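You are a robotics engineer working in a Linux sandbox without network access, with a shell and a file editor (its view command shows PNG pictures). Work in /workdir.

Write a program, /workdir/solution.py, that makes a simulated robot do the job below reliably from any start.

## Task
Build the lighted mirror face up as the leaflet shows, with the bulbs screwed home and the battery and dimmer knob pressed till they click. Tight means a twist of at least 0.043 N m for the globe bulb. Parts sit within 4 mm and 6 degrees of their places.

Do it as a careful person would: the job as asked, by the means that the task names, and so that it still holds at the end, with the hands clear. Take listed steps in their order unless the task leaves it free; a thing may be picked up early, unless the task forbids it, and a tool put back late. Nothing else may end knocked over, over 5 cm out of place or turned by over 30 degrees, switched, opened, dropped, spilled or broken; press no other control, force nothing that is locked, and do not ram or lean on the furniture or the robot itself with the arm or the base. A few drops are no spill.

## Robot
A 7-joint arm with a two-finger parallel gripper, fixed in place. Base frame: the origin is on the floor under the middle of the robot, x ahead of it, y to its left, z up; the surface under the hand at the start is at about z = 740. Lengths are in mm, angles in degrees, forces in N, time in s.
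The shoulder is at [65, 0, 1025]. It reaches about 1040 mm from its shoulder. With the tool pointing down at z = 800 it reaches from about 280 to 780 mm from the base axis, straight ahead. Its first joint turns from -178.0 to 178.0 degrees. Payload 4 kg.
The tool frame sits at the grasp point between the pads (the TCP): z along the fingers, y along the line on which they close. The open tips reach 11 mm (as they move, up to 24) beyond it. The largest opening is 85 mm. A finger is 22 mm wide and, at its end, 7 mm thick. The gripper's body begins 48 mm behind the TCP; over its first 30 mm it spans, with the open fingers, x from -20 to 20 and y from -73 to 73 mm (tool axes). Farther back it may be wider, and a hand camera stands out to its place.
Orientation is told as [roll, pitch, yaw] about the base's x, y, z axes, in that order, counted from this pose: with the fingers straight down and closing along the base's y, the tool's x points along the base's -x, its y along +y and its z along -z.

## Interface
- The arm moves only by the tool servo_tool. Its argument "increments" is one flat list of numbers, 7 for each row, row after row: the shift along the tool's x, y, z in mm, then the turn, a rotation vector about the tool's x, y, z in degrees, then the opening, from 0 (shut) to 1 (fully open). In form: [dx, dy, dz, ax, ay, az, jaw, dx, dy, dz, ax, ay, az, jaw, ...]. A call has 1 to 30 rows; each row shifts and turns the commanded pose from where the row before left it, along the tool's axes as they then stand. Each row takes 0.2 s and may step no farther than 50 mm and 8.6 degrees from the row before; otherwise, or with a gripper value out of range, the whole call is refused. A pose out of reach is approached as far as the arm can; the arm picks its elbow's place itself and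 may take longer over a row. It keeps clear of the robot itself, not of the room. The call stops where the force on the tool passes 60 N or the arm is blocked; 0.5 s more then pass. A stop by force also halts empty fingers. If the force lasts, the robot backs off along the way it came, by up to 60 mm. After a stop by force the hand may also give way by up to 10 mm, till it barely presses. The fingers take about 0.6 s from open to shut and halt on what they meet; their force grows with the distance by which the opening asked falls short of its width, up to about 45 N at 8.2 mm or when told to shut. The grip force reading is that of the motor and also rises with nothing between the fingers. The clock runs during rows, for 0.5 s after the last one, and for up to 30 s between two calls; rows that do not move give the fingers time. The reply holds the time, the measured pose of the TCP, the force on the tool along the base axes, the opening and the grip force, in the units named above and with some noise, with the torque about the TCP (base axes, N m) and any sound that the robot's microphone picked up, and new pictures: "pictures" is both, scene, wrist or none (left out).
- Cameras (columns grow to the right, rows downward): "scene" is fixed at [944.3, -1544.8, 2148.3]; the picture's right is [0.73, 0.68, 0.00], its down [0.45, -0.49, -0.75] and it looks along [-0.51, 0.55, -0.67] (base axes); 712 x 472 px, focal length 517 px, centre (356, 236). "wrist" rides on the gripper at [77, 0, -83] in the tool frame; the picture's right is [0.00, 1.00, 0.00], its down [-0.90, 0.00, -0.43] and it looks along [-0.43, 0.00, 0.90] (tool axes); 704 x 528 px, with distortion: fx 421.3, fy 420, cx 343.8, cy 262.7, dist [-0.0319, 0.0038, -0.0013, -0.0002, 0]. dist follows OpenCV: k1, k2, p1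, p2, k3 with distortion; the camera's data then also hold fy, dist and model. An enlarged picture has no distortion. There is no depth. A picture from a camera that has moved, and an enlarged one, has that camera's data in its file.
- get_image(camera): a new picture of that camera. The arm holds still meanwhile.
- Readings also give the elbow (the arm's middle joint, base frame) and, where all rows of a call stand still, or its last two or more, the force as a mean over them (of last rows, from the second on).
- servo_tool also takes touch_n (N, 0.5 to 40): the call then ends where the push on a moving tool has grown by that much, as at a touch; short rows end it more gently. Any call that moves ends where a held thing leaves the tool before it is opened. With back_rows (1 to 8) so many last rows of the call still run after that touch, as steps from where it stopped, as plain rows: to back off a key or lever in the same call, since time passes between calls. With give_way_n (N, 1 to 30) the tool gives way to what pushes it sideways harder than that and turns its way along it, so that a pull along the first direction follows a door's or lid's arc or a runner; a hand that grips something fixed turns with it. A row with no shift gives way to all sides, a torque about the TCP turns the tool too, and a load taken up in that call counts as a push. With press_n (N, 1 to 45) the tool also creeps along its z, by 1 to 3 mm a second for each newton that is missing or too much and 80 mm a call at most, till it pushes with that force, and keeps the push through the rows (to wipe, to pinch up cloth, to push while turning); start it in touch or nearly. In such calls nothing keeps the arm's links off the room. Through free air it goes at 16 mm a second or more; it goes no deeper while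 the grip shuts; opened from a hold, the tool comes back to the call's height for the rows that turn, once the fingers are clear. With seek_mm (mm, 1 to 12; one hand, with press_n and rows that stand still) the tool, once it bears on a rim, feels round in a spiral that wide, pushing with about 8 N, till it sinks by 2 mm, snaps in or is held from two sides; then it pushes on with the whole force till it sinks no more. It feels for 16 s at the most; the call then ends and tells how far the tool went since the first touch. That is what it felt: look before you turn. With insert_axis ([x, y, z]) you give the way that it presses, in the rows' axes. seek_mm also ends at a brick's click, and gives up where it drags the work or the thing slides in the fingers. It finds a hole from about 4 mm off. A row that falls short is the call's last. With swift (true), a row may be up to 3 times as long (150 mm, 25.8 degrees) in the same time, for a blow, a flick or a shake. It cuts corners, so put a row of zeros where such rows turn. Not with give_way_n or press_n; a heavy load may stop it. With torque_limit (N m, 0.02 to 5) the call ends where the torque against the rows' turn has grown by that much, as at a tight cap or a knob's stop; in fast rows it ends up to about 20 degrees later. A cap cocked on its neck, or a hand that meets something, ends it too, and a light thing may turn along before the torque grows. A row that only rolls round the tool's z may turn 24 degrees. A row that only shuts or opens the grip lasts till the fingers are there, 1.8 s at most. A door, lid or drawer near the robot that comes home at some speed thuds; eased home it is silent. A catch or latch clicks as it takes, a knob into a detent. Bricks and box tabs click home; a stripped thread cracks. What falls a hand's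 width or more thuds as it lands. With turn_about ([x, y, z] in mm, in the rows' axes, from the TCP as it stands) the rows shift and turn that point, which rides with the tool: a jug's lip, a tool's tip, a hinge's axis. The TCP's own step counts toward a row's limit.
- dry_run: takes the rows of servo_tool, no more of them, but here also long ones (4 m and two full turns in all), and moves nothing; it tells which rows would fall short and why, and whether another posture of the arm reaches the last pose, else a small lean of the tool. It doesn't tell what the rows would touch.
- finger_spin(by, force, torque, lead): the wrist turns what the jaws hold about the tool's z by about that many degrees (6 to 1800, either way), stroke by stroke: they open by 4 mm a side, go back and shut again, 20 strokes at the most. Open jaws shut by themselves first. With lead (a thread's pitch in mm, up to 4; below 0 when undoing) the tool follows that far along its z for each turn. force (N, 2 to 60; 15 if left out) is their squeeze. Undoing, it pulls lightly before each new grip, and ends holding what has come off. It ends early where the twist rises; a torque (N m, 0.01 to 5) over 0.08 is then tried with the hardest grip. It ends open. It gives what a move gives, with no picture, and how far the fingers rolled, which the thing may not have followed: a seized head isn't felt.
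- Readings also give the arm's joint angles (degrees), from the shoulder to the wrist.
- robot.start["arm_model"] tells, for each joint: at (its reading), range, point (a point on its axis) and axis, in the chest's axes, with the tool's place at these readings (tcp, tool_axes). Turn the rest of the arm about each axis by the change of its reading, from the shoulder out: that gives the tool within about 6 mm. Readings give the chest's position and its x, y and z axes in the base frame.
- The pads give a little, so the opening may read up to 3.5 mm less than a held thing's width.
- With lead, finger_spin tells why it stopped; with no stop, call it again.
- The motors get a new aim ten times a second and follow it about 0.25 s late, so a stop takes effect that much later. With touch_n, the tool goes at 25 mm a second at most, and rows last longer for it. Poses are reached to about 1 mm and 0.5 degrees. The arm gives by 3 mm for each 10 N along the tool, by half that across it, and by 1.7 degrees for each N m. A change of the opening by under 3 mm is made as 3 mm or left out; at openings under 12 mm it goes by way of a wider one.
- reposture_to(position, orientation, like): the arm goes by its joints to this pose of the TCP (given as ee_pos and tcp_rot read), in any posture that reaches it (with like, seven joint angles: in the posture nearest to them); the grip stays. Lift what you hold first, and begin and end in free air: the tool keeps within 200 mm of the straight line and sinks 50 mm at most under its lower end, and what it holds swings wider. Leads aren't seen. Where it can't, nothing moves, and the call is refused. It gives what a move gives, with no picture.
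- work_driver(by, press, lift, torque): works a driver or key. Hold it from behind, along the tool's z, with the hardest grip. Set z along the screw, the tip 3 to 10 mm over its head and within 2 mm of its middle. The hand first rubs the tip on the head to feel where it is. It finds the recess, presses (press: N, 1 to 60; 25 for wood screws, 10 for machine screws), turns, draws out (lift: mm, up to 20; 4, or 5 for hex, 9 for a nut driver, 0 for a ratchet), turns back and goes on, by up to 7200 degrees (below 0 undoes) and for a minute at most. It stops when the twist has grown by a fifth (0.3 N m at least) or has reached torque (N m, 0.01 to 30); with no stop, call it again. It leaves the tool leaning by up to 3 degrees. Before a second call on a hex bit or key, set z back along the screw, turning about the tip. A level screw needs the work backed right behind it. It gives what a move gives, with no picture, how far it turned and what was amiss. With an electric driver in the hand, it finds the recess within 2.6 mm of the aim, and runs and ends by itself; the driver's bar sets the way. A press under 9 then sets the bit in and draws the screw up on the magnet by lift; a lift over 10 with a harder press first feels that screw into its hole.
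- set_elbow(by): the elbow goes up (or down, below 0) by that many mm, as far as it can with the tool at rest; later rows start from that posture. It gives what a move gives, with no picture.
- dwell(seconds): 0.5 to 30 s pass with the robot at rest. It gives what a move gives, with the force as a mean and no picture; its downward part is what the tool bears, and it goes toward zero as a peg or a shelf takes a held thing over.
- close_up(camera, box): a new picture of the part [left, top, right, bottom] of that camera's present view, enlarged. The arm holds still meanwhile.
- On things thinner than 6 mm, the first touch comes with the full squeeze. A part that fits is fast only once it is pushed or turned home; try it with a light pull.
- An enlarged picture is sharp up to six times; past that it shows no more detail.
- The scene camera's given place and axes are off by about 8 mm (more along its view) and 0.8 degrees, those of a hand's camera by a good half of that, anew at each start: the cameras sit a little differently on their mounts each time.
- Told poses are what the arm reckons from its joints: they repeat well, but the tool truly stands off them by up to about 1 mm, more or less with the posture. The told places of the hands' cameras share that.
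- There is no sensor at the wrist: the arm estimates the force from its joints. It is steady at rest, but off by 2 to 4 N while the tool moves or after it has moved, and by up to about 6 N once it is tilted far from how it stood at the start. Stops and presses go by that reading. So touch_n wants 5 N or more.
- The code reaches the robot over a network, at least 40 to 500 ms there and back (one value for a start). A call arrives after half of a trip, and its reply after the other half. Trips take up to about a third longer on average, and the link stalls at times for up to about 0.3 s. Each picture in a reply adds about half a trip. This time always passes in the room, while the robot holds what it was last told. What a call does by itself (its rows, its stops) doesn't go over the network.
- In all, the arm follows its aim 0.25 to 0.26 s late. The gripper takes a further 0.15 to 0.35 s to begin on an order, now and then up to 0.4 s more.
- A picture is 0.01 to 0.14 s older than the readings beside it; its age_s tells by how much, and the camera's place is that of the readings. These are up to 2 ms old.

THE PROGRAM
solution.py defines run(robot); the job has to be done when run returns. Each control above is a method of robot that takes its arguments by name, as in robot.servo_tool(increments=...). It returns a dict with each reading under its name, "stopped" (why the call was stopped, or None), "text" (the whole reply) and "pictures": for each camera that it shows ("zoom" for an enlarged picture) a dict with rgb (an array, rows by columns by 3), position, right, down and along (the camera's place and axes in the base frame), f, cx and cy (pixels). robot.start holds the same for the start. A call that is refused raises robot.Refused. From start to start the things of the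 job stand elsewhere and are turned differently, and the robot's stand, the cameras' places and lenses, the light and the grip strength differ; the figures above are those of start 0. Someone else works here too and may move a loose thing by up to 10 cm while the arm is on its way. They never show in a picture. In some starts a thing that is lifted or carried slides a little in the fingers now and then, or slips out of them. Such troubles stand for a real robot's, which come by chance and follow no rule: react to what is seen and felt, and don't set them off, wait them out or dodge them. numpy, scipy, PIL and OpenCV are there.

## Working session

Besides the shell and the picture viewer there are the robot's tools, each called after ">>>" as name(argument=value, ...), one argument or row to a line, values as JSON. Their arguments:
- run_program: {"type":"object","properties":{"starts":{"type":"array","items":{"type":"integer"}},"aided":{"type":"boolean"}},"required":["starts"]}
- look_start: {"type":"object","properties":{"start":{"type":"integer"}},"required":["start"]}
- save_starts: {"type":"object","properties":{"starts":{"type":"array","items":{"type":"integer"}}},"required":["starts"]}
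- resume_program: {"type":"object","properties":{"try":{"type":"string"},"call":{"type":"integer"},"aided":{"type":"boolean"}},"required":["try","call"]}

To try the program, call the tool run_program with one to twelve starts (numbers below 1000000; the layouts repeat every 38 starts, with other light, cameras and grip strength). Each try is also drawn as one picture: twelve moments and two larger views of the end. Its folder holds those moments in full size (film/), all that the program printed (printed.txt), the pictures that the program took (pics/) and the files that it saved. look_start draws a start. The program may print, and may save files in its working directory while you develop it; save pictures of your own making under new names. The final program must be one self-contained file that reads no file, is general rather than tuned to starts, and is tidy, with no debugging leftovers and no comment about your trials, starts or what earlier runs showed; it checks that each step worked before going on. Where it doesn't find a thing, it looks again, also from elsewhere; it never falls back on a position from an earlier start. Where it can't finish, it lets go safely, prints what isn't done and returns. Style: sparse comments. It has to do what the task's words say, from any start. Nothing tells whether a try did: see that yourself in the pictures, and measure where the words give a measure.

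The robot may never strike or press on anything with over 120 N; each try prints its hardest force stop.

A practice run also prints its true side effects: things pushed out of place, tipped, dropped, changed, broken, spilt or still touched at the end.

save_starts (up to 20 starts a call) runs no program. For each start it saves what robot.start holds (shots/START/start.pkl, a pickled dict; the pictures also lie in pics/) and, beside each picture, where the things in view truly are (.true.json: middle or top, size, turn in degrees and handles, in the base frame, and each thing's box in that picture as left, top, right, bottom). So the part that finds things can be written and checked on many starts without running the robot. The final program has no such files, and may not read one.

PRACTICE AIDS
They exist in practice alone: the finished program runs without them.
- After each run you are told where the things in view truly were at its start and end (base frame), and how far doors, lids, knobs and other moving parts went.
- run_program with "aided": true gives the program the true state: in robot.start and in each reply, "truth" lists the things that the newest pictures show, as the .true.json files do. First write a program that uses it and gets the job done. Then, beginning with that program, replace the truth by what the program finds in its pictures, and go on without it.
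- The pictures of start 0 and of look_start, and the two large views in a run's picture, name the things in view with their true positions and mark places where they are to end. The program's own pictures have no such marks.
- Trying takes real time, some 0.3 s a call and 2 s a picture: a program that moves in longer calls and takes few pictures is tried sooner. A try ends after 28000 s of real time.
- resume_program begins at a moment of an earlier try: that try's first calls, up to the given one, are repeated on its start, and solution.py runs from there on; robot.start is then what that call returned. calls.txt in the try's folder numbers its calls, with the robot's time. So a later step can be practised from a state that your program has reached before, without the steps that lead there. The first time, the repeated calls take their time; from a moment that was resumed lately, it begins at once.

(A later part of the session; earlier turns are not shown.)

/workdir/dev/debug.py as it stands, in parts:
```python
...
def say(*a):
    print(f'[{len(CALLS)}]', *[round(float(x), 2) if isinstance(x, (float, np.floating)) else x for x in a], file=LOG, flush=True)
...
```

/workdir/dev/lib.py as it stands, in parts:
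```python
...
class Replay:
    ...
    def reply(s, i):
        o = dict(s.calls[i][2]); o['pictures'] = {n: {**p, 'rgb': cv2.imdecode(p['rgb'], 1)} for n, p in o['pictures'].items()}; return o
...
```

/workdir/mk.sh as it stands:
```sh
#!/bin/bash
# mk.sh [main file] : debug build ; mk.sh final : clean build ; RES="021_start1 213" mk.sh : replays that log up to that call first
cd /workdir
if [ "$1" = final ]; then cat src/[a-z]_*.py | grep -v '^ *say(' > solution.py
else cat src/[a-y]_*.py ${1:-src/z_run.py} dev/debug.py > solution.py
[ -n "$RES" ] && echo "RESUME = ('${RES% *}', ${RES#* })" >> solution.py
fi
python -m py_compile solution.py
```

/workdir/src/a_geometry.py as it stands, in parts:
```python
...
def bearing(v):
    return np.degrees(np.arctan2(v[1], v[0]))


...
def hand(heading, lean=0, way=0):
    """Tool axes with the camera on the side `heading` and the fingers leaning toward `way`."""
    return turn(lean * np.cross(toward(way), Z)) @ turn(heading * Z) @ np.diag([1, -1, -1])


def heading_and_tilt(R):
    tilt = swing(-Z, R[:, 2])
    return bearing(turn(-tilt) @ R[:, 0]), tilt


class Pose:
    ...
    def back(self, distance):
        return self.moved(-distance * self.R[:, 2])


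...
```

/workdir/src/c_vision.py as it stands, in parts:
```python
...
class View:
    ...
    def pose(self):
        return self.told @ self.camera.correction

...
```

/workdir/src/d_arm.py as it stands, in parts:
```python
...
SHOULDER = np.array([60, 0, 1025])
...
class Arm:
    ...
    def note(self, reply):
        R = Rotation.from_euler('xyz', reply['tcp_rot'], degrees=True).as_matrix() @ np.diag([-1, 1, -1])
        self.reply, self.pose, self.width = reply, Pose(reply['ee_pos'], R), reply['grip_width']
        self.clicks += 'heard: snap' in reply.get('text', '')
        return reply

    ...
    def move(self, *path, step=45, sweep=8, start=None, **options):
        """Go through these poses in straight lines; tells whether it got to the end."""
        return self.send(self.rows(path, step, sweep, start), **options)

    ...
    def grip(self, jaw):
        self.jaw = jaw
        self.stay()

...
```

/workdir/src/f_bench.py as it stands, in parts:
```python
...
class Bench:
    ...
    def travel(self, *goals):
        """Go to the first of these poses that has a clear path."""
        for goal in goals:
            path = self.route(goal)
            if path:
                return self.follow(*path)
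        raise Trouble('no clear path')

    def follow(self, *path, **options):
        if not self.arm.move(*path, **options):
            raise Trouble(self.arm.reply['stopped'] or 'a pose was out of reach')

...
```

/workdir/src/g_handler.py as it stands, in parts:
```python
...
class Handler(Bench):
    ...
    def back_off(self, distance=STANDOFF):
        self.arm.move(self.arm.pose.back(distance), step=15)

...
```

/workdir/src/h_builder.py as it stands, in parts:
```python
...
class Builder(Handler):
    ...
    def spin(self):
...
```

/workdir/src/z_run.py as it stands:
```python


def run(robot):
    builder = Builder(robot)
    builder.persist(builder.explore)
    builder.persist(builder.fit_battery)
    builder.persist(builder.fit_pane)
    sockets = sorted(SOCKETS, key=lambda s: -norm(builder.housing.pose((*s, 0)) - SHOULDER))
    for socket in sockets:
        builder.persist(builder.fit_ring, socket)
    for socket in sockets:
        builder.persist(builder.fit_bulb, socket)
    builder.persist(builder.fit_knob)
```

```bash
cd /workdir && cat > dev/wind2.py <<'EOF'

def run(robot):
    b = Builder.__new__(Builder); b.robot = robot; a = b.arm = Arm(robot); b.things = []; b.held = None; b.table = 740
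    c = np.array([304.6, 594.2, 835.5]); out = bearing(c - SHOULDER)
    def truth():
        robot.get_image(camera='wrist'); say('   true', [(t['centre'], t['tilt'], t['yaw']) for t in TRUTH if 'bulb' in t['name'] and t['centre'][2] > 800 or 'hous' in t['name']])
    a.grip(50); b.back_off(); b.travel(Pose(c + 50 * Z, hand(out))); b.follow(Pose(c + 9 * Z, hand(out)), step=10); b.spin(); truth()
    c[2] = 828.5
    def tool(deg): return Pose(c, hand(out + deg, 30, out + deg)).back(9)
    b.back_off(); a.jaw = 50; b.travel(tool(40).back(45))
    for jaw in (37.3, 36.8, 36.2, 35):
        b.follow(tool(40), step=10); a.grip(jaw); say('grip', jaw, a.width, a.reply['gripper_force'], a.reply['moment'], a.reply['wrist_force'])
        for d in (34, 28, 20, 10):
            a.move(tool(d), sweep=3); say('  turn', d, a.reply['moment'], a.reply['wrist_force'], heading_and_tilt(a.pose.R)[0] - out, a.reply['stopped'])
        a.grip(50); truth()
    b.back_off(); b.travel(Pose(c + 50 * Z, hand(out))); b.follow(Pose(c + 9 * Z, hand(out)), step=10)
    for tq in (0.6, 0.8, 1.1, 1.6, 2.5):
        o = a.note(robot.finger_spin(by=60, force=15, torque=tq)); say(tq, o['stopped'], [l for l in o['text'].split('\n') if 'rolled' in l]); truth()
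    a.jaw = 54; b.back_off()
EOF
./mk.sh dev/wind2.py
```

```text
(no output)
```

>>> resume_program(
  try="runs/022_start1",
  call=243,
  aided=true,
)

```text
start 1: the program ran to its end; ended at 585 s after 59 calls; force stops 0; side effects: none; picture: runs/023_start1/film.png
truly, at the start (base frame, mm): mirror housing middle [330.0, 471.0, 777.0], turned -45.0 degrees; mirror pane middle [103.0, 662.0, 771.0], turned -45.0 degrees; trim ring middle [423.0, 283.0, 753.0], turned -57.0 degrees; trim ring middle [406.0, 211.0, 753.0], turned -158.0 degrees; trim ring middle [497.0, 202.0, 753.0], turned 126.0 degrees; trim ring middle [142.0, 411.0, 753.0], turned 89.0 degrees; trim ring middle [582.0, 187.0, 753.0], turned -147.0 degrees; trim ring middle [459.0, 146.0, 753.0], turned -45.0 degrees; battery pack middle [197.0, 337.0, 754.0], turned -131.0 degrees; globe bulb middle [358.0, 161.0, 757.0], turned 135.0 degrees; globe bulb middle [510.0, 291.0, 775.0], turned -45.0 degrees; globe bulb middle [510.0, 113.0, 762.0], turned -105.0 degrees; globe bulb middle [595.0, 469.0, 756.0], turned -171.0 degrees; globe bulb middle [559.0, 340.0, 775.0], turned -45.0 degrees; globe bulb middle [609.0, 291.0, 775.0], turned -45.0 degrees; black dimmer knob middle [273.0, 294.0, 754.0], turned -179.0 degrees
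truly, at the end (base frame, mm): mirror housing middle [330.0, 472.0, 777.0], turned -46.0 degrees; mirror pane middle [330.0, 473.0, 787.0], turned -46.0 degrees; trim ring middle [403.0, 397.0, 796.0], turned -58.0 degrees; trim ring middle [305.0, 594.0, 796.0], turned -143.0 degrees; trim ring middle [209.0, 499.0, 796.0], turned -90.0 degrees; trim ring middle [453.0, 444.0, 796.0], turned -166.0 degrees; trim ring middle [355.0, 349.0, 796.0], turned -14.0 degrees; trim ring middle [257.0, 547.0, 796.0], turned 164.0 degrees; globe bulb middle [305.0, 594.0, 821.0], turned -20.0 degrees; globe bulb middle [510.0, 291.0, 775.0], turned -45.0 degrees; globe bulb middle [511.0, 114.0, 762.0], turned -105.0 degrees; globe bulb middle [595.0, 469.0, 756.0], turned -171.0 degrees; globe bulb middle [559.0, 340.0, 775.0], turned -45.0 degrees; globe bulb middle [609.0, 291.0, 775.0], turned -45.0 degrees; black dimmer knob middle [273.0, 294.0, 754.0], turned -179.0 degrees; mirror leaflet middle [466.0, 694.0, 873.0], turned -39.0 degrees
```

```bash
cd /workdir && cat runs/023_start1/log.txt | cut -c1-330
```

```text
[6] spin None ['fingers rolled: 400.0'] [305.1 594.2 842.5]
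[7] spin None ['fingers rolled: 400.0'] [304.8 594.4 840.1]
[8] spin the twist at the wrist rose to the torque asked for ['fingers rolled: 63.0'] [305.2 594.  840.1]
[9]    true [([331.0, 472.0, 777.0], 0, -45.0), ([305.0, 594.0, 821.0], 0, -19.0)]
[14] grip 37.3 37.7 1.0 [-0.03, 0.05, 0.16] [0.3, 2.1, -1.3]
[15]   turn 34 [-0.01, 0.0, 0.04] [0.7, 2.3, -0.5] 33.8 None
[16]   turn 28 [-0.17, -0.28, 0.1] [-0.1, 2.1, 0.5] 28.0 None
[17]   turn 20 [0.05, -0.13, -0.01] [2.0, 3.4, -0.7] 19.93 None
[18]   turn 10 [0.09, 0.0, 0.1] [1.4, 1.0, -2.3] 9.95 None
[20]    true [([330.0, 472.0, 777.0], 0, -45.0), ([305.0, 594.0, 821.0], 0, -19.0)]
[22] grip 36.8 37.2 0.8 [0.03, 0.08, 0.13] [0.7, 2.2, -1.6]
[23]   turn 34 [-0.23, 0.03, 0.08] [1.2, 3.3, 0.3] 34.01 None
[24]   turn 28 [-0.09, 0.03, -0.01] [2.9, 3.3, -2.4] 28.07 None
[25]   turn 20 [0.1, -0.02, -0.08] [2.8, 2.8, -0.8] 19.85 None
[26]   turn 10 [0.02, 0.35, 0.0] [4.2, 1.5, -1.2] 10.1 None
[28]    true [([330.0, 472.0, 777.0], 0, -45.0), ([305.0, 594.0, 821.0], 0, -19.0)]
[30] grip 36.2 37.2 2.7 [-0.29, 0.38, 0.23] [1.5, 3.2, -0.8]
[31]   turn 34 [0.09, 0.12, 0.04] [1.4, 2.2, -2.1] 33.8 None
[32]   turn 28 [0.11, 0.12, 0.06] [1.7, 3.0, -2.7] 28.07 None
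[33]   turn 20 [-0.07, 0.06, -0.03] [1.4, 1.6, 1.0] 19.9 None
[34]   turn 10 [0.16, -0.03, 0.0] [2.3, 2.4, -2.4] 10.17 None
[36]    true [([330.0, 472.0, 777.0], 0, -45.0), ([305.0, 594.0, 821.0], 0, -20.0)]
[38] grip 35 37.2 17.1 [-0.2, 0.4, 0.28] [1.3, 2.3, 0.0]
[39]   turn 34 [-0.04, 0.19, 0.54] [2.3, 4.0, 0.2] 34.6 None
[40]   turn 28 [0.1, 0.25, 0.5] [2.5, 2.8, -0.5] 28.02 None
[41]   turn 20 [-0.13, -0.09, 0.33] [2.7, 2.7, 0.3] 19.85 None
[42]   turn 10 [0.17, 0.16, 0.29] [2.4, 3.0, -1.1] 10.23 None
[44]    true [([330.0, 472.0, 777.0], 0, -45.0), ([305.0, 594.0, 821.0], 0, -20.0)]
[49] 0.6 the twist at the wrist rose to the torque asked for ['fingers rolled: 1.0']
[50]    true [([330.0, 472.0, 777.0], 0, -45.0), ([305.0, 594.0, 821.0], 0, -17.0)]
[51] 0.8 the twist at the wrist rose to the torque asked for ['fingers rolled: 8.0']
[52]    true [([330.0, 472.0, 777.0], 0, -45.0), ([305.0, 594.0, 821.0], 0, -19.0)]
[53] 1.1 None ['fingers rolled: 60.0']
[54]    true [([330.0, 472.0, 777.0], 0, -45.0), ([305.0, 594.0, 821.0], 0, -20.0)]
[55] 1.6 None ['fingers rolled: 60.0']
[56]    true [([330.0, 472.0, 777.0], 0, -46.0), ([305.0, 594.0, 821.0], 0, -20.0)]
[57] 2.5 None ['fingers rolled: 60.0']
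[58]    true [([330.0, 472.0, 777.0], 0, -46.0), ([305.0, 594.0, 821.0], 0, -20.0)]
[59] real time 401.92 cpu 1.07
```

```bash
cd /workdir; ls; wc -l src/*.py; cat mk.sh
```

```text
__pycache__
data
dev
mk.sh
pics
runs
sheet.py
shots
solution.py
src
start0
summ.py
tile.py
  171 src/a_geometry.py
  100 src/b_parts.py
  203 src/c_vision.py
   87 src/d_arm.py
  166 src/e_find.py
  177 src/f_bench.py
  238 src/g_handler.py
  218 src/h_builder.py
   13 src/z_run.py
 1373 total
#!/bin/bash
# mk.sh [main file] : debug build ; mk.sh final : clean build ; RES="021_start1 213" mk.sh : replays that log up to that call first
cd /workdir
if [ "$1" = final ]; then cat src/[a-z]_*.py | grep -v '^ *say(' > solution.py
else cat src/[a-y]_*.py ${1:-src/z_run.py} dev/debug.py > solution.py
[ -n "$RES" ] && echo "RESUME = ('${RES% *}', ${RES#* })" >> solution.py
fi
python -m py_compile solution.py
```

```bash
cd /workdir; cat src/a_geometry.py src/b_parts.py
```

```text
"""Builds the lighted mirror: battery, pane, trim rings, bulbs and dimmer knob, in the leaflet's order."""
from functools import cached_property
from itertools import combinations, product

import cv2
import numpy as np
from scipy.ndimage import map_coordinates
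from scipy.optimize import least_squares
from scipy.spatial.transform import Rotation

X, Y, Z = np.eye(3)


class Trouble(Exception):
    pass


# ---------------------------------------------------------------- geometry (mm, degrees)

def norm(v):
    return np.linalg.norm(v, axis=-1)


def unit(v):
    return v / np.maximum(norm(v), 1e-9)[..., None]


def wrap(degrees):
    return (degrees + 180) % 360 - 180


def angle(a, b):
    return np.degrees(np.arctan2(norm(np.cross(a, b)), np.dot(a, b)))


def bearing(v):
    return np.degrees(np.arctan2(v[1], v[0]))


def toward(degrees):
    return np.array([np.cos(np.radians(degrees)), np.sin(np.radians(degrees)), 0])


def turn(vector):
    return Rotation.from_rotvec(vector, degrees=True).as_matrix()


def turn_of(R):
    return Rotation.from_matrix(R).as_rotvec(degrees=True)


def swing(a, b):
    """The shortest turn that takes direction a to b."""
    return unit(np.cross(a, b) + 1e-7 * X) * angle(a, b)


def hand(heading, lean=0, way=0):
    """Tool axes with the camera on the side `heading` and the fingers leaning toward `way`."""
    return turn(lean * np.cross(toward(way), Z)) @ turn(heading * Z) @ np.diag([1, -1, -1])


def heading_and_tilt(R):
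    tilt = swing(-Z, R[:, 2])
    return bearing(turn(-tilt) @ R[:, 0]), tilt


class Pose:
    def __init__(self, p=(0, 0, 0), R=np.eye(3)):
        self.p, self.R = np.array(p, float), R

    def __call__(self, points):
        return np.asarray(points) @ self.R.T + self.p

    def __matmul__(self, other):
        return Pose(self(other.p), self.R @ other.R)

    def local(self, points):
        return (points - self.p) @ self.R

    def inverse(self):
        return Pose(-self.p @ self.R, self.R.T)

    def moved(self, shift):
        return Pose(self.p + shift, self.R)

    def back(self, distance):
        return self.moved(-distance * self.R[:, 2])


# A curve is an array of (point, tangent) pairs.

def circle(r, at, count=32):
    t = np.arange(count) * 2 * np.pi / count
    out = np.c_[np.cos(t), np.sin(t), 0 * t]
    return np.stack([r * out + at, np.cross(Z, out)], 1)


def line(a, b, count):
    points = np.linspace(a, b, count + 2)[1:-1]
    return np.stack([points, np.tile(unit(np.subtract(b, a)), (count, 1))], 1)


def polygon(corners, z, step):
    ends = np.c_[corners, np.full(len(corners), z)].astype(float)
    return np.concatenate([line(a, b, max(2, int(norm(b - a) / step))) for a, b in zip(ends, np.roll(ends, 1, 0))])


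def rectangle(x0, x1, y0, y1, z, step):
    return polygon([(x0, y0), (x1, y0), (x1, y1), (x0, y1)], z, step)


NO_CURVE = np.zeros((0, 2, 3))


class Box:
    def __init__(self, x0, x1, y0, y1, z0, z1):
        self.middle = np.array([x1 + x0, y1 + y0, z1 + z0]) / 2
        self.half = np.array([x1 - x0, y1 - y0, z1 - z0]) / 2

    def distance(self, q):
        d = np.abs(q - self.middle) - self.half
        return norm(np.maximum(d, 0)) + np.minimum(d.max(-1), 0)

    def silhouette(self, eye):
        return NO_CURVE


class Ball:
    def __init__(self, r):
        self.r = r

    def distance(self, q):
        return norm(q) - self.r

    def silhouette(self, eye):
        k = self.r / norm(eye)
        return circle(self.r * np.sqrt(1 - k * k), self.r * k * Z, 48) @ turn(swing(Z, eye)).T


class Cone:
    """A cut cone or cylinder along z, hollow if it has a bore."""

    def __init__(self, r0, z0, r1, z1, bore=0, at=(0, 0)):
        self.r0, self.z0, self.r1, self.z1, self.bore, self.at = r0, z0, r1, z1, bore, np.array([*at, 0])
        self.outward, self.upward = unit(np.array([z1 - z0, r0 - r1]))

    def distance(self, q):
        r, z = norm((q - self.at)[..., :2]), q[..., 2]
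        side = (r - self.r0) * self.outward + (z - self.z0) * self.upward
        if self.bore:
            side = np.maximum(side, self.bore - r)
        cap = np.maximum(self.z0 - z, z - self.z1)
        return np.hypot(np.maximum(side, 0), np.maximum(cap, 0)) + np.minimum(np.maximum(side, cap), 0)

    def silhouette(self, eye):
        eye = eye - self.at
        cosine = (self.r0 - self.upward / self.outward * (eye[2] - self.z0)) / max(norm(eye[:2]), 1e-6)
        if abs(cosine) > 0.95 or angle(eye, Z) < 12:
            return NO_CURVE
        ways = [toward(bearing(eye) + side * np.degrees(np.arccos(cosine))) for side in (1, -1)]
        count = int((self.z1 - self.z0) / 3) + 1
        return np.concatenate([line(self.at + self.r0 * w + self.z0 * Z, self.at + self.r1 * w + self.z1 * Z, count)
                               for w in ways])



class Thread(Cone):
    """Too shiny to show a steady outline."""

    def silhouette(self, eye):
        return NO_CURVE

# ---------------------------------------------------------------- the parts of the kit

class Shape:
    def __init__(self, name, size, solids, edges, spheres=()):
        self.name, self.size, self.solids = name, size, solids
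        self.edges = np.concatenate([NO_CURVE, *edges])
        self.spheres = np.array([(*p, 0) for p in self.edges[::3, 0]] + list(spheres))


SOCKETS = [(x, y) for x in (-105, 105) for y in (68, 0, -68)]
SOCKET_TOP, SHAFT_TOP, PANE_THICKNESS = 22, 12, 3
SHAFT, POCKET = (0, -74), (0, 10)
POCKET_RIM = np.add(POCKET, [(36, 23.5), (15, 23.5), (15, 43), (-15, 43), (-15, 23.5), (-36, 23.5),
                             (-36, -23.5), (-15, -23.5), (-15, -43), (15, -43), (15, -23.5), (36, -23.5)])
TRAY_HOLES = [(x, y, 0) for x in (-70, 0, 70) for y in (-35, 35)]

# Flat parts have their origin in the middle of their top, small parts in their middle, the bulb in its globe's.
HOUSING = Shape('housing', 170,
                [Box(-125, 125, -95, 95, -40, 0), Cone(3, 0, 3, SHAFT_TOP, at=SHAFT),
                 *[Cone(10.5, 0, 10.5, SOCKET_TOP, at=s) for s in SOCKETS]],
                [rectangle(-125, 125, -95, 95, 0, 14), polygon(POCKET_RIM, 0, 7),
                 *[circle(r, (*s, z), 16) for s in SOCKETS for r, z in ((10.5, 0), (10.5, 21), (7.35, 21.3))],
                 circle(3, (*SHAFT, SHAFT_TOP), 10)])
PANE = Shape('pane', 180, [Box(-140, 140, -110, 110, -PANE_THICKNESS, 0)],
             [rectangle(-140, 140, -110, 110, 0, 10), circle(7.4, (*SHAFT, 0), 12),
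              *[circle(11.5, (*s, 0), 20) for s in SOCKETS]])
TRAY = Shape('tray', 110, [Box(-90, 90, -55, 55, -15, 0)],
             [rectangle(-90, 90, -55, 55, 0, 10), *[circle(7.75, h, 12) for h in TRAY_HOLES]])
# In the tray's frame: the mat, the pane's rails, and the space beyond the end of the bench.
BOARD = Shape('board', 2000, [Box(-695, 185, -220, 80, -21, -15), Box(-627, -475, -117, -9, -15, 9),
                              Box(-999, -860, -999, 999, -99, 999)], [])
LEAFLET = Shape('leaflet', 400, [Box(-212, 212, 0, 305, -200, 0)], [rectangle(-212, 212, 0, 305, 0, 10)])
BATTERY = Shape('battery', 45, [Box(-35, 35, -22.5, 22.5, -8, 8)],
                [rectangle(-34.6, 34.6, -22.1, 22.1, 7.6, 4), rectangle(-15.3, 15.3, -17.3, 17.3, 8.1, 3)])
RING = Shape('ring', 20, [Cone(17.5, -7, 17.5, 7, bore=12)],
             [circle(r, z * Z) for r in (17.5, 12) for z in (7, -7)])
KNOB = Shape('knob', 16, [Cone(12.9, -8, 12.9, 6.8), Cone(12.9, 6.8, 11.7, 8)],
             [circle(12.9, 6.8 * Z), circle(12.9, -7 * Z), circle(11.7, 8 * Z, 16)])
BULB = Shape('bulb', 36, [Ball(18.8), Cone(10.2, -21.8, 15.8, -10.5), Thread(6.6, -35, 6.6, -21.8)],
             [circle(10.1, -21.8 * Z)], [(0, 0, 0, 19), (0, 0, -25, 6.6), (0, 0, -29.5, 6.6)])
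GLOBE = Shape('globe', 20, BULB.solids[:1], [])
SOCKET = Shape('socket', 25, [Cone(10.5, 0, 10.5, SOCKET_TOP)], [circle(10.5, 0 * Z), circle(10.5, 21 * Z)])
KIT = {BATTERY: 1, BULB: 6, RING: 6, KNOB: 1}


class Thing:
    def __init__(self, shape, pose):
        self.shape, self.pose = shape, pose

    def distance(self, points):
        q = self.pose.local(points)
        return np.min([solid.distance(q) for solid in self.shape.solids], axis=0)

    def gap(self, other):
        return (other.distance(self.pose(self.shape.spheres[:, :3])) - self.shape.spheres[:, 3]).min()

    def outline(self, eye, others=()):
        """Its edges and silhouettes that show from `eye`, in its own frame."""
        curve = np.concatenate([self.shape.edges, *[s.silhouette(self.pose.local(eye)) for s in self.shape.solids]])
        points = self.pose(curve[:, 0])
        rays = unit(eye - points)
        blockers = [self, *[t for t in others if t is not self and t.may_hide(self, eye)]]
        travelled, hidden = np.full(len(points), 0.8), np.zeros(len(points), bool)
        for _ in range(22):
            gap = np.min([t.distance(points + rays * travelled[:, None]) for t in blockers], axis=0)
            hidden |= gap < -0.2
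            travelled = np.minimum(travelled + np.maximum(gap, 1.2), norm(eye - points))
        return curve[~hidden]

    def may_hide(self, other, eye):
        way = np.linspace(other.pose.p, eye, 12)
        return self.distance(way).min() < other.shape.size + 15


def fingertip(width):
    """How far the fingertips reach beyond the TCP at this opening."""
    return np.sqrt(57.5 ** 2 - (width / 2 - 5.5) ** 2) - 33


def finger(width, side):
    """Spheres (x, y, z, r) that fill one finger with its linkage."""
    y, tip = width / 2, fingertip(width)
    swung = np.radians(39 - 46 * width / 85)
    knuckle = np.array([30.6 + 31.7 * np.cos(swung), -83.5 + 31.7 * np.sin(swung)])
    joint = np.array([y + 25.5, tip - 51])
    spheres = [(x, y + dy, tip - dz, 1.5) for x in (-9.5, -3, 3, 9.5) for dy in (1.5, 6) for dz in (1.5, 7, 13, 20, 28)]
    spheres += [(x, y + dy, tip - dz, r) for x in (-6, 6) for dy, dz, r in ((7, 24, 5), (9, 33, 7), (16, 43, 8))]
    spheres += [(x, *yz, 8) for x in (-6, 6) for yz in np.linspace(joint, knuckle, 4)]
    spheres += [(x, *yz, 8) for x in (-12, 12) for yz in np.linspace((y + 7.5, tip - 44), (13, -77), 4)]
    return np.array(spheres) * (1, side, 1, 1)


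WRIST = np.array([(0, y, -72, 22) for y in (-20, 0, 20)] + [(0, 0, -z, 46) for z in range(112, 340, 28)]
                 + [(79, 0, -90, 22), (55, 0, -112, 16)] + [(55, y, -185, 24) for y in (-30, 0, 30)], float)


def gripper(width):
    return np.concatenate([finger(width, 1), finger(width, -1), WRIST])
```

```bash
cd /workdir; cat src/c_vision.py src/d_arm.py
```

```text
# ---------------------------------------------------------------- seeing

def camera_pose(picture):
    axes = np.array([picture['right'], picture['down'], picture['along']], float).T
    return Pose(picture['position'], Rotation.from_matrix(axes).as_matrix())


class Camera:
    """The wrist camera's told place on the tool, and the correction found for it."""

    def __init__(self, mount):
        self.mount, self.correction, self.doubt = mount, Pose(), 5


class View:
    def __init__(self, picture, camera, width):
        self.camera, self.width, self.told = camera, width, camera_pose(picture)
        self.tool = self.told @ camera.mount.inverse()
        self.rgb = picture['rgb']
        self.focal = np.array([picture['f'], picture.get('fy', picture['f'])])
        self.centre = np.array([picture['cx'], picture['cy']]) - 0.5
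        self.lens = np.array(picture.get('dist', np.zeros(5)), float)
        self.mask_fingers(camera.doubt)

    @property
    def pose(self):
        return self.told @ self.camera.correction

    def project(self, points, pose=None):
        q = (pose or self.pose).local(points)
        depth = np.maximum(q[..., 2], 1)
        x, y = np.clip(q[..., 0] / depth, -2, 2), np.clip(q[..., 1] / depth, -2, 2)
        k1, k2, p1, p2, k3 = self.lens
        r = x * x + y * y
        g = 1 + r * (k1 + r * (k2 + r * k3)) + 2 * (p1 * y + p2 * x)
        return np.stack([x * g + p2 * r, y * g + p1 * r], -1) * self.focal + self.centre

    def cast(self, pixels, z):
        """Where these pixels' rays meet the level z."""
        flat = cv2.undistortPoints(((pixels - self.centre) / self.focal).reshape(-1, 1, 2), np.eye(3), self.lens)[:, 0]
        rays = np.c_[flat, np.ones(len(flat))] @ self.pose.R.T
        return self.pose.p + rays * (z - self.pose.p[2]) / np.minimum(rays[:, 2:], -1e-3)

    def frames(self, point, margin=0):
        uv = self.project(point)
        return (uv > -margin).all() and (uv < np.add(self.rgb.shape[1::-1], margin)).all()

    def scale(self, point):
        return self.focal[0] / max(self.pose.local(point)[2], 50)

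    def mask_fingers(self, margin):
        mask = np.zeros(self.rgb.shape[:2], np.uint8)
        mask[3:-3, 3:-3] = 1
        corners = np.array(list(product((-1, 1), repeat=3)))
        for side in (1, -1):
            spheres = finger(self.width, side)
            for part in (spheres[:44], spheres[42:46], spheres[44:][spheres[44:, 2] > -50]):
                points = (part[:, None, :3] + corners * (part[:, 3, None, None] + margin)).reshape(-1, 3)
                cv2.fillConvexPoly(mask, cv2.convexHull(self.project(self.tool(points)).astype(np.int32)), 0)
        self.clear = mask.astype(bool)

    def pixel(self, uv):
        rows, columns = self.rgb.shape[:2]
        return np.clip(uv[..., 1] + 0.5, 0, rows - 1).astype(int), np.clip(uv[..., 0] + 0.5, 0, columns - 1).astype(int)

    def colours(self, points):
        pixels = self.pixel(self.project(points))
        return self.rgb[pixels][self.clear[pixels]].astype(float)

    def slopes(self, blur):
        """Colour gradients along x and y, relative to the brightness nearby."""
        image = cv2.GaussianBlur(self.rgb.astype(np.float32), (0, 0), blur)
        level = cv2.GaussianBlur(image.mean(2), (0, 0), 3)[..., None] + 50
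        return [cv2.Sobel(image, -1, dx, 1 - dx) * (blur / 8) / level for dx in (1, 0)]

    @cached_property
    def sharp(self):
        return np.dstack(self.slopes(0.8)).astype(np.float16)

    @cached_property
    def grain(self):
        """Per pixel, the edge direction doubled, as a complex number that is small where there is no clear edge."""
        gx, gy = self.slopes(1.1)
        xx, yy, xy = (gx * gx).sum(2), (gy * gy).sum(2), (gx * gy).sum(2)
        field = np.dstack([xx - yy, 2 * xy]) / (xx + yy + 0.025 ** 2)[..., None]
        return cv2.GaussianBlur(field, (0, 0), 0.8).view(np.complex64)[..., 0] * self.clear

    def trace(self, pose, curve):
        """Pixels and normals of a curve."""
        uv = self.project(pose(curve[:, 0]))
        along = unit(self.project(pose(curve[:, 0] + 0.05 * curve[:, 1])) - uv)
        return uv, along[:, ::-1] * (1, -1)

    def edges(self, uv, normals, reach):
        """Along each normal the likeliest edge within about `reach` pixels: its offset and its clearness, 0 to 1."""
        steps = np.arange(-np.ceil(2 * reach + 1), np.ceil(2 * reach + 1.1), 0.5)
        spots = uv[:, None] + normals[:, None] * steps[:, None]
        corner = np.floor(spots)
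        share, g = spots - corner, 0
        for offset in product((0, 1), repeat=2):
            g = g + self.sharp[self.pixel(corner + offset)] * np.prod(np.where(offset, share, 1 - share), -1)[..., None]
        nx, ny = normals.T[:, :, None, None]
        across, along = norm(g[..., :3] * nx + g[..., 3:] * ny), norm(g[..., :3] * ny - g[..., 3:] * nx)
        a, b, c = across[:, :-2], across[:, 1:-1], across[:, 2:]
        strength = np.maximum(b - 1.5 * along[:, 1:-1], 0) * ((b >= a) & (b > c))
        clearness = strength ** 2 / (strength ** 2 + 0.02 ** 2)
        offsets = steps[1:-1] + 0.25 * (a - c) / np.minimum(a - 2 * b + c, -1e-9)
        best = np.arange(len(uv)), (clearness * strength ** 0.25 * np.exp(-0.5 * (steps[1:-1] / reach) ** 2)).argmax(1)
        return np.clip(offsets[best], -99, 99), clearness[best]


def shown(thing, view, others=()):
    curve = thing.outline(view.pose.p, others)
    return curve[view.clear[view.pixel(view.project(thing.pose(curve[:, 0])))]]


def scan(thing, views, shifts, others=()):
    """How well the thing's outline meets the views' edges after each of these small shifts, up to 1."""
    total, seen, most = 0, 0, 1
    for view in views:
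        curve = thing.outline(view.pose.p, others)
        uv, normals = view.trace(thing.pose, curve)
        drift = np.array([view.trace(thing.pose.moved(axis), curve)[0] - uv for axis in (X, Y, Z)], np.float32)
        pixels = view.pixel(np.tensordot(shifts.astype(np.float32), drift, 1) + uv.astype(np.float32))
        total = total + (view.grain[pixels] @ np.conj((normals @ [1, 1j]) ** 2).astype(np.complex64)).real
        seen, most = seen + view.clear[pixels].sum(1), max(most, len(curve))
    return total / np.maximum(seen, 0.7 * most)


def sightings(shape, view, places, floor):
    """The spots, best first, within 30 mm of these poses where the shape's outline scores above `floor`."""
    found = []
    for place in places:
        if view.frames(place.p, 30 * view.scale(place.p)):
            shifts = grid(31, np.clip(2.4 / view.scale(place.p), 1, 2))
            scores = scan(Thing(shape, place), [view], shifts @ place.R.T)
            found += [(scores[i], place.moved(place.R @ shifts[i])) for i in np.argsort(-scores)[:60] if scores[i] > floor]
    kept = []
    for score, pose in sorted(found, key=lambda f: -f[0]):
        if all(norm(pose.p - other.p) > 14 for _, other in kept):
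            kept.append((score, pose))
    return kept


def grid(reach, step):
    ticks = np.arange(-(reach // step), reach // step + 1) * step
    return np.array(list(product(ticks, ticks, [0])), float)


def matches(thing, view, curve, reach):
    uv, normals = view.trace(thing.pose, curve)
    offsets, clearness = view.edges(uv, normals, reach)
    return uv + normals * offsets[:, None], normals, clearness


def fit(thing, views, shift, spin, others=(), reach=2.5, free_camera=False):
    """Pull the thing's outline onto the edges within about `reach` mm.

    `shift` and `spin` say how far it is likely to be off, along and about its own axes.
    """
    start, camera = thing.pose, views[0].camera
    spread = np.r_[np.broadcast_to(shift, 3), np.broadcast_to(spin, 3), [5, 5, 5, 1, 1, 1] * free_camera]
    x = np.zeros(len(spread))

    def settle(x):
        d = x * spread
        thing.pose = start @ Pose(d[:3], turn(d[3:6]))
        if free_camera:
            camera.correction = Pose(d[6:9], turn(d[9:]))

    def misses(x):
        settle(x)
        return np.concatenate([((view.project(thing.pose(curve[:, 0])) - spots) * normals).sum(1) * weights
                               for view, curve, spots, normals, weights in pairs] + [0.5 * x])

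    for stage, share in enumerate((1, 0.7, 0.5, 0.3, 0.2, 0.15)):
        if stage in (0, 3):
            curves = [shown(thing, view, others) for view in views]
        pairs = []
        for view, curve in zip(views, curves):
            pixels = max(reach * share * view.scale(thing.pose.p), 1.2)
            spots, normals, clearness = matches(thing, view, curve, pixels)
            miss = ((view.project(thing.pose(curve[:, 0])) - spots) * normals).sum(1)
            pairs.append((view, curve, spots, normals, np.sqrt(clearness / (1 + (1.5 * miss / pixels) ** 2))))
        x = least_squares(misses, x, max_nfev=3).x
        settle(x)
    return agreement(thing, views, others)


def support(thing, views, others=(), slack=0.25):
    """For each visible point of the thing's outline, how well it lies on an edge, 0 to 1."""
    shares = []
    for view in views:
        pixels = 0.6 + slack * view.scale(thing.pose.p)
        offsets, clearness = view.edges(*view.trace(thing.pose, shown(thing, view, others)), pixels)
        shares.append(clearness * np.exp(-0.5 * (offsets / pixels) ** 2))
    return np.concatenate(shares)


def agreement(thing, views, others=()):
    shares = support(thing, views, others)
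    return shares.sum() / max(len(shares), 30)

# ---------------------------------------------------------------- the arm

SHOULDER = np.array([60, 0, 1025])
UPPER_ARM, FOREARM, WRIST_TO_TCP = 421, 314, 309.5


def roll(pose):
    """About what the last joint reads at this pose."""
    return wrap(heading_and_tilt(pose.R)[0] - bearing(pose.back(WRIST_TO_TCP).p - SHOULDER))


def ease(pose):
    """How far the pose is from the limits of reach and wrist bend, in about degrees; below 0 it is beyond them."""
    span = pose.back(WRIST_TO_TCP).p - SHOULDER
    length = norm(span)
    room = min(UPPER_ARM + FOREARM - 2 - length, length - 255) / 2
    if room < 0:
        return room
    bend = np.degrees(np.arccos((FOREARM ** 2 + length ** 2 - UPPER_ARM ** 2) / (2 * FOREARM * length)))
    forearm = turn(bend * unit(np.cross(Z, span))) @ span
    return min(room, 115 - angle(forearm, pose.R[:, 2]))


class Arm:
    def __init__(self, robot):
        self.robot, self.jaw, self.clicks = robot, 85, 0
        self.note(robot.start)

    def note(self, reply):
        R = Rotation.from_euler('xyz', reply['tcp_rot'], degrees=True).as_matrix() @ np.diag([-1, 1, -1])
        self.reply, self.pose, self.width = reply, Pose(reply['ee_pos'], R), reply['grip_width']
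        self.clicks += 'heard: snap' in reply.get('text', '')
        return reply

    def rows(self, path, step, sweep, start=None):
        rows, here = [], start or self.pose
        for goal in path:
            shift, spin = goal.p - here.p, turn_of(here.R.T @ goal.R)
            n = int(max(norm(shift) / step, norm(spin) / sweep)) + 1
            rows += [[*(shift / n @ here.R @ turn(spin * k / n)), *(spin / n), self.jaw / 85] for k in range(n)]
            here = goal
        return rows

    def send(self, rows, **options):
        for i in range(0, len(rows), 30):
            reply = self.note(self.robot.servo_tool(increments=np.ravel(rows[i:i + 30]).tolist(), **options))
            if reply['stopped'] or 'out of reach' in reply['text']:
                return False
        return True

    def move(self, *path, step=45, sweep=8, start=None, **options):
        """Go through these poses in straight lines; tells whether it got to the end."""
        return self.send(self.rows(path, step, sweep, start), **options)

    def stay(self, count=1, **options):
        return self.send([[0] * 6 + [self.jaw / 85]] * count, **options)

    @property
    def holding(self):
        return self.width > self.jaw + 1.5

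    def grip(self, jaw):
        self.jaw = jaw
        self.stay()

    def reaches(self, path):
        rows = self.rows(path, 400, 45)
        if len(rows) > 30:
            return False
        try:
            return 'every row is in reach' in self.robot.dry_run(increments=np.ravel(rows).tolist())['text']
        except self.robot.Refused:
            return False

    def glides(self, goal, rise):
        """Arched paths to the goal, turning the hand one way round or the other, the likelier first."""
        (h0, tilt0), (h1, tilt1) = heading_and_tilt(self.pose.R), heading_and_tilt(goal.R)
        now = self.reply['joint angles'][6]
        now += wrap(roll(self.pose) - now)
        ends = [roll(goal)] + [roll(goal) - np.sign(roll(goal)) * 360] * int(abs(roll(goal)) > 130)
        for end in sorted(ends, key=lambda e: abs(e) + abs(e - now) / 4):
            sweep = end - now + wrap(h1 - h0 - end + now)
            n = int(max(norm(goal.p - self.pose.p) / 70, abs(sweep) / 25, norm(tilt1 - tilt0) / 15, 3 * (rise > 0))) + 1
            yield [Pose(self.pose.p + t * (goal.p - self.pose.p) + rise * min(1, 4 * t, 4 - 4 * t) * Z,
                        turn(tilt0 + t * (tilt1 - tilt0)) @ hand(h0 + t * sweep)) for t in np.arange(1, n + 1) / n]
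```

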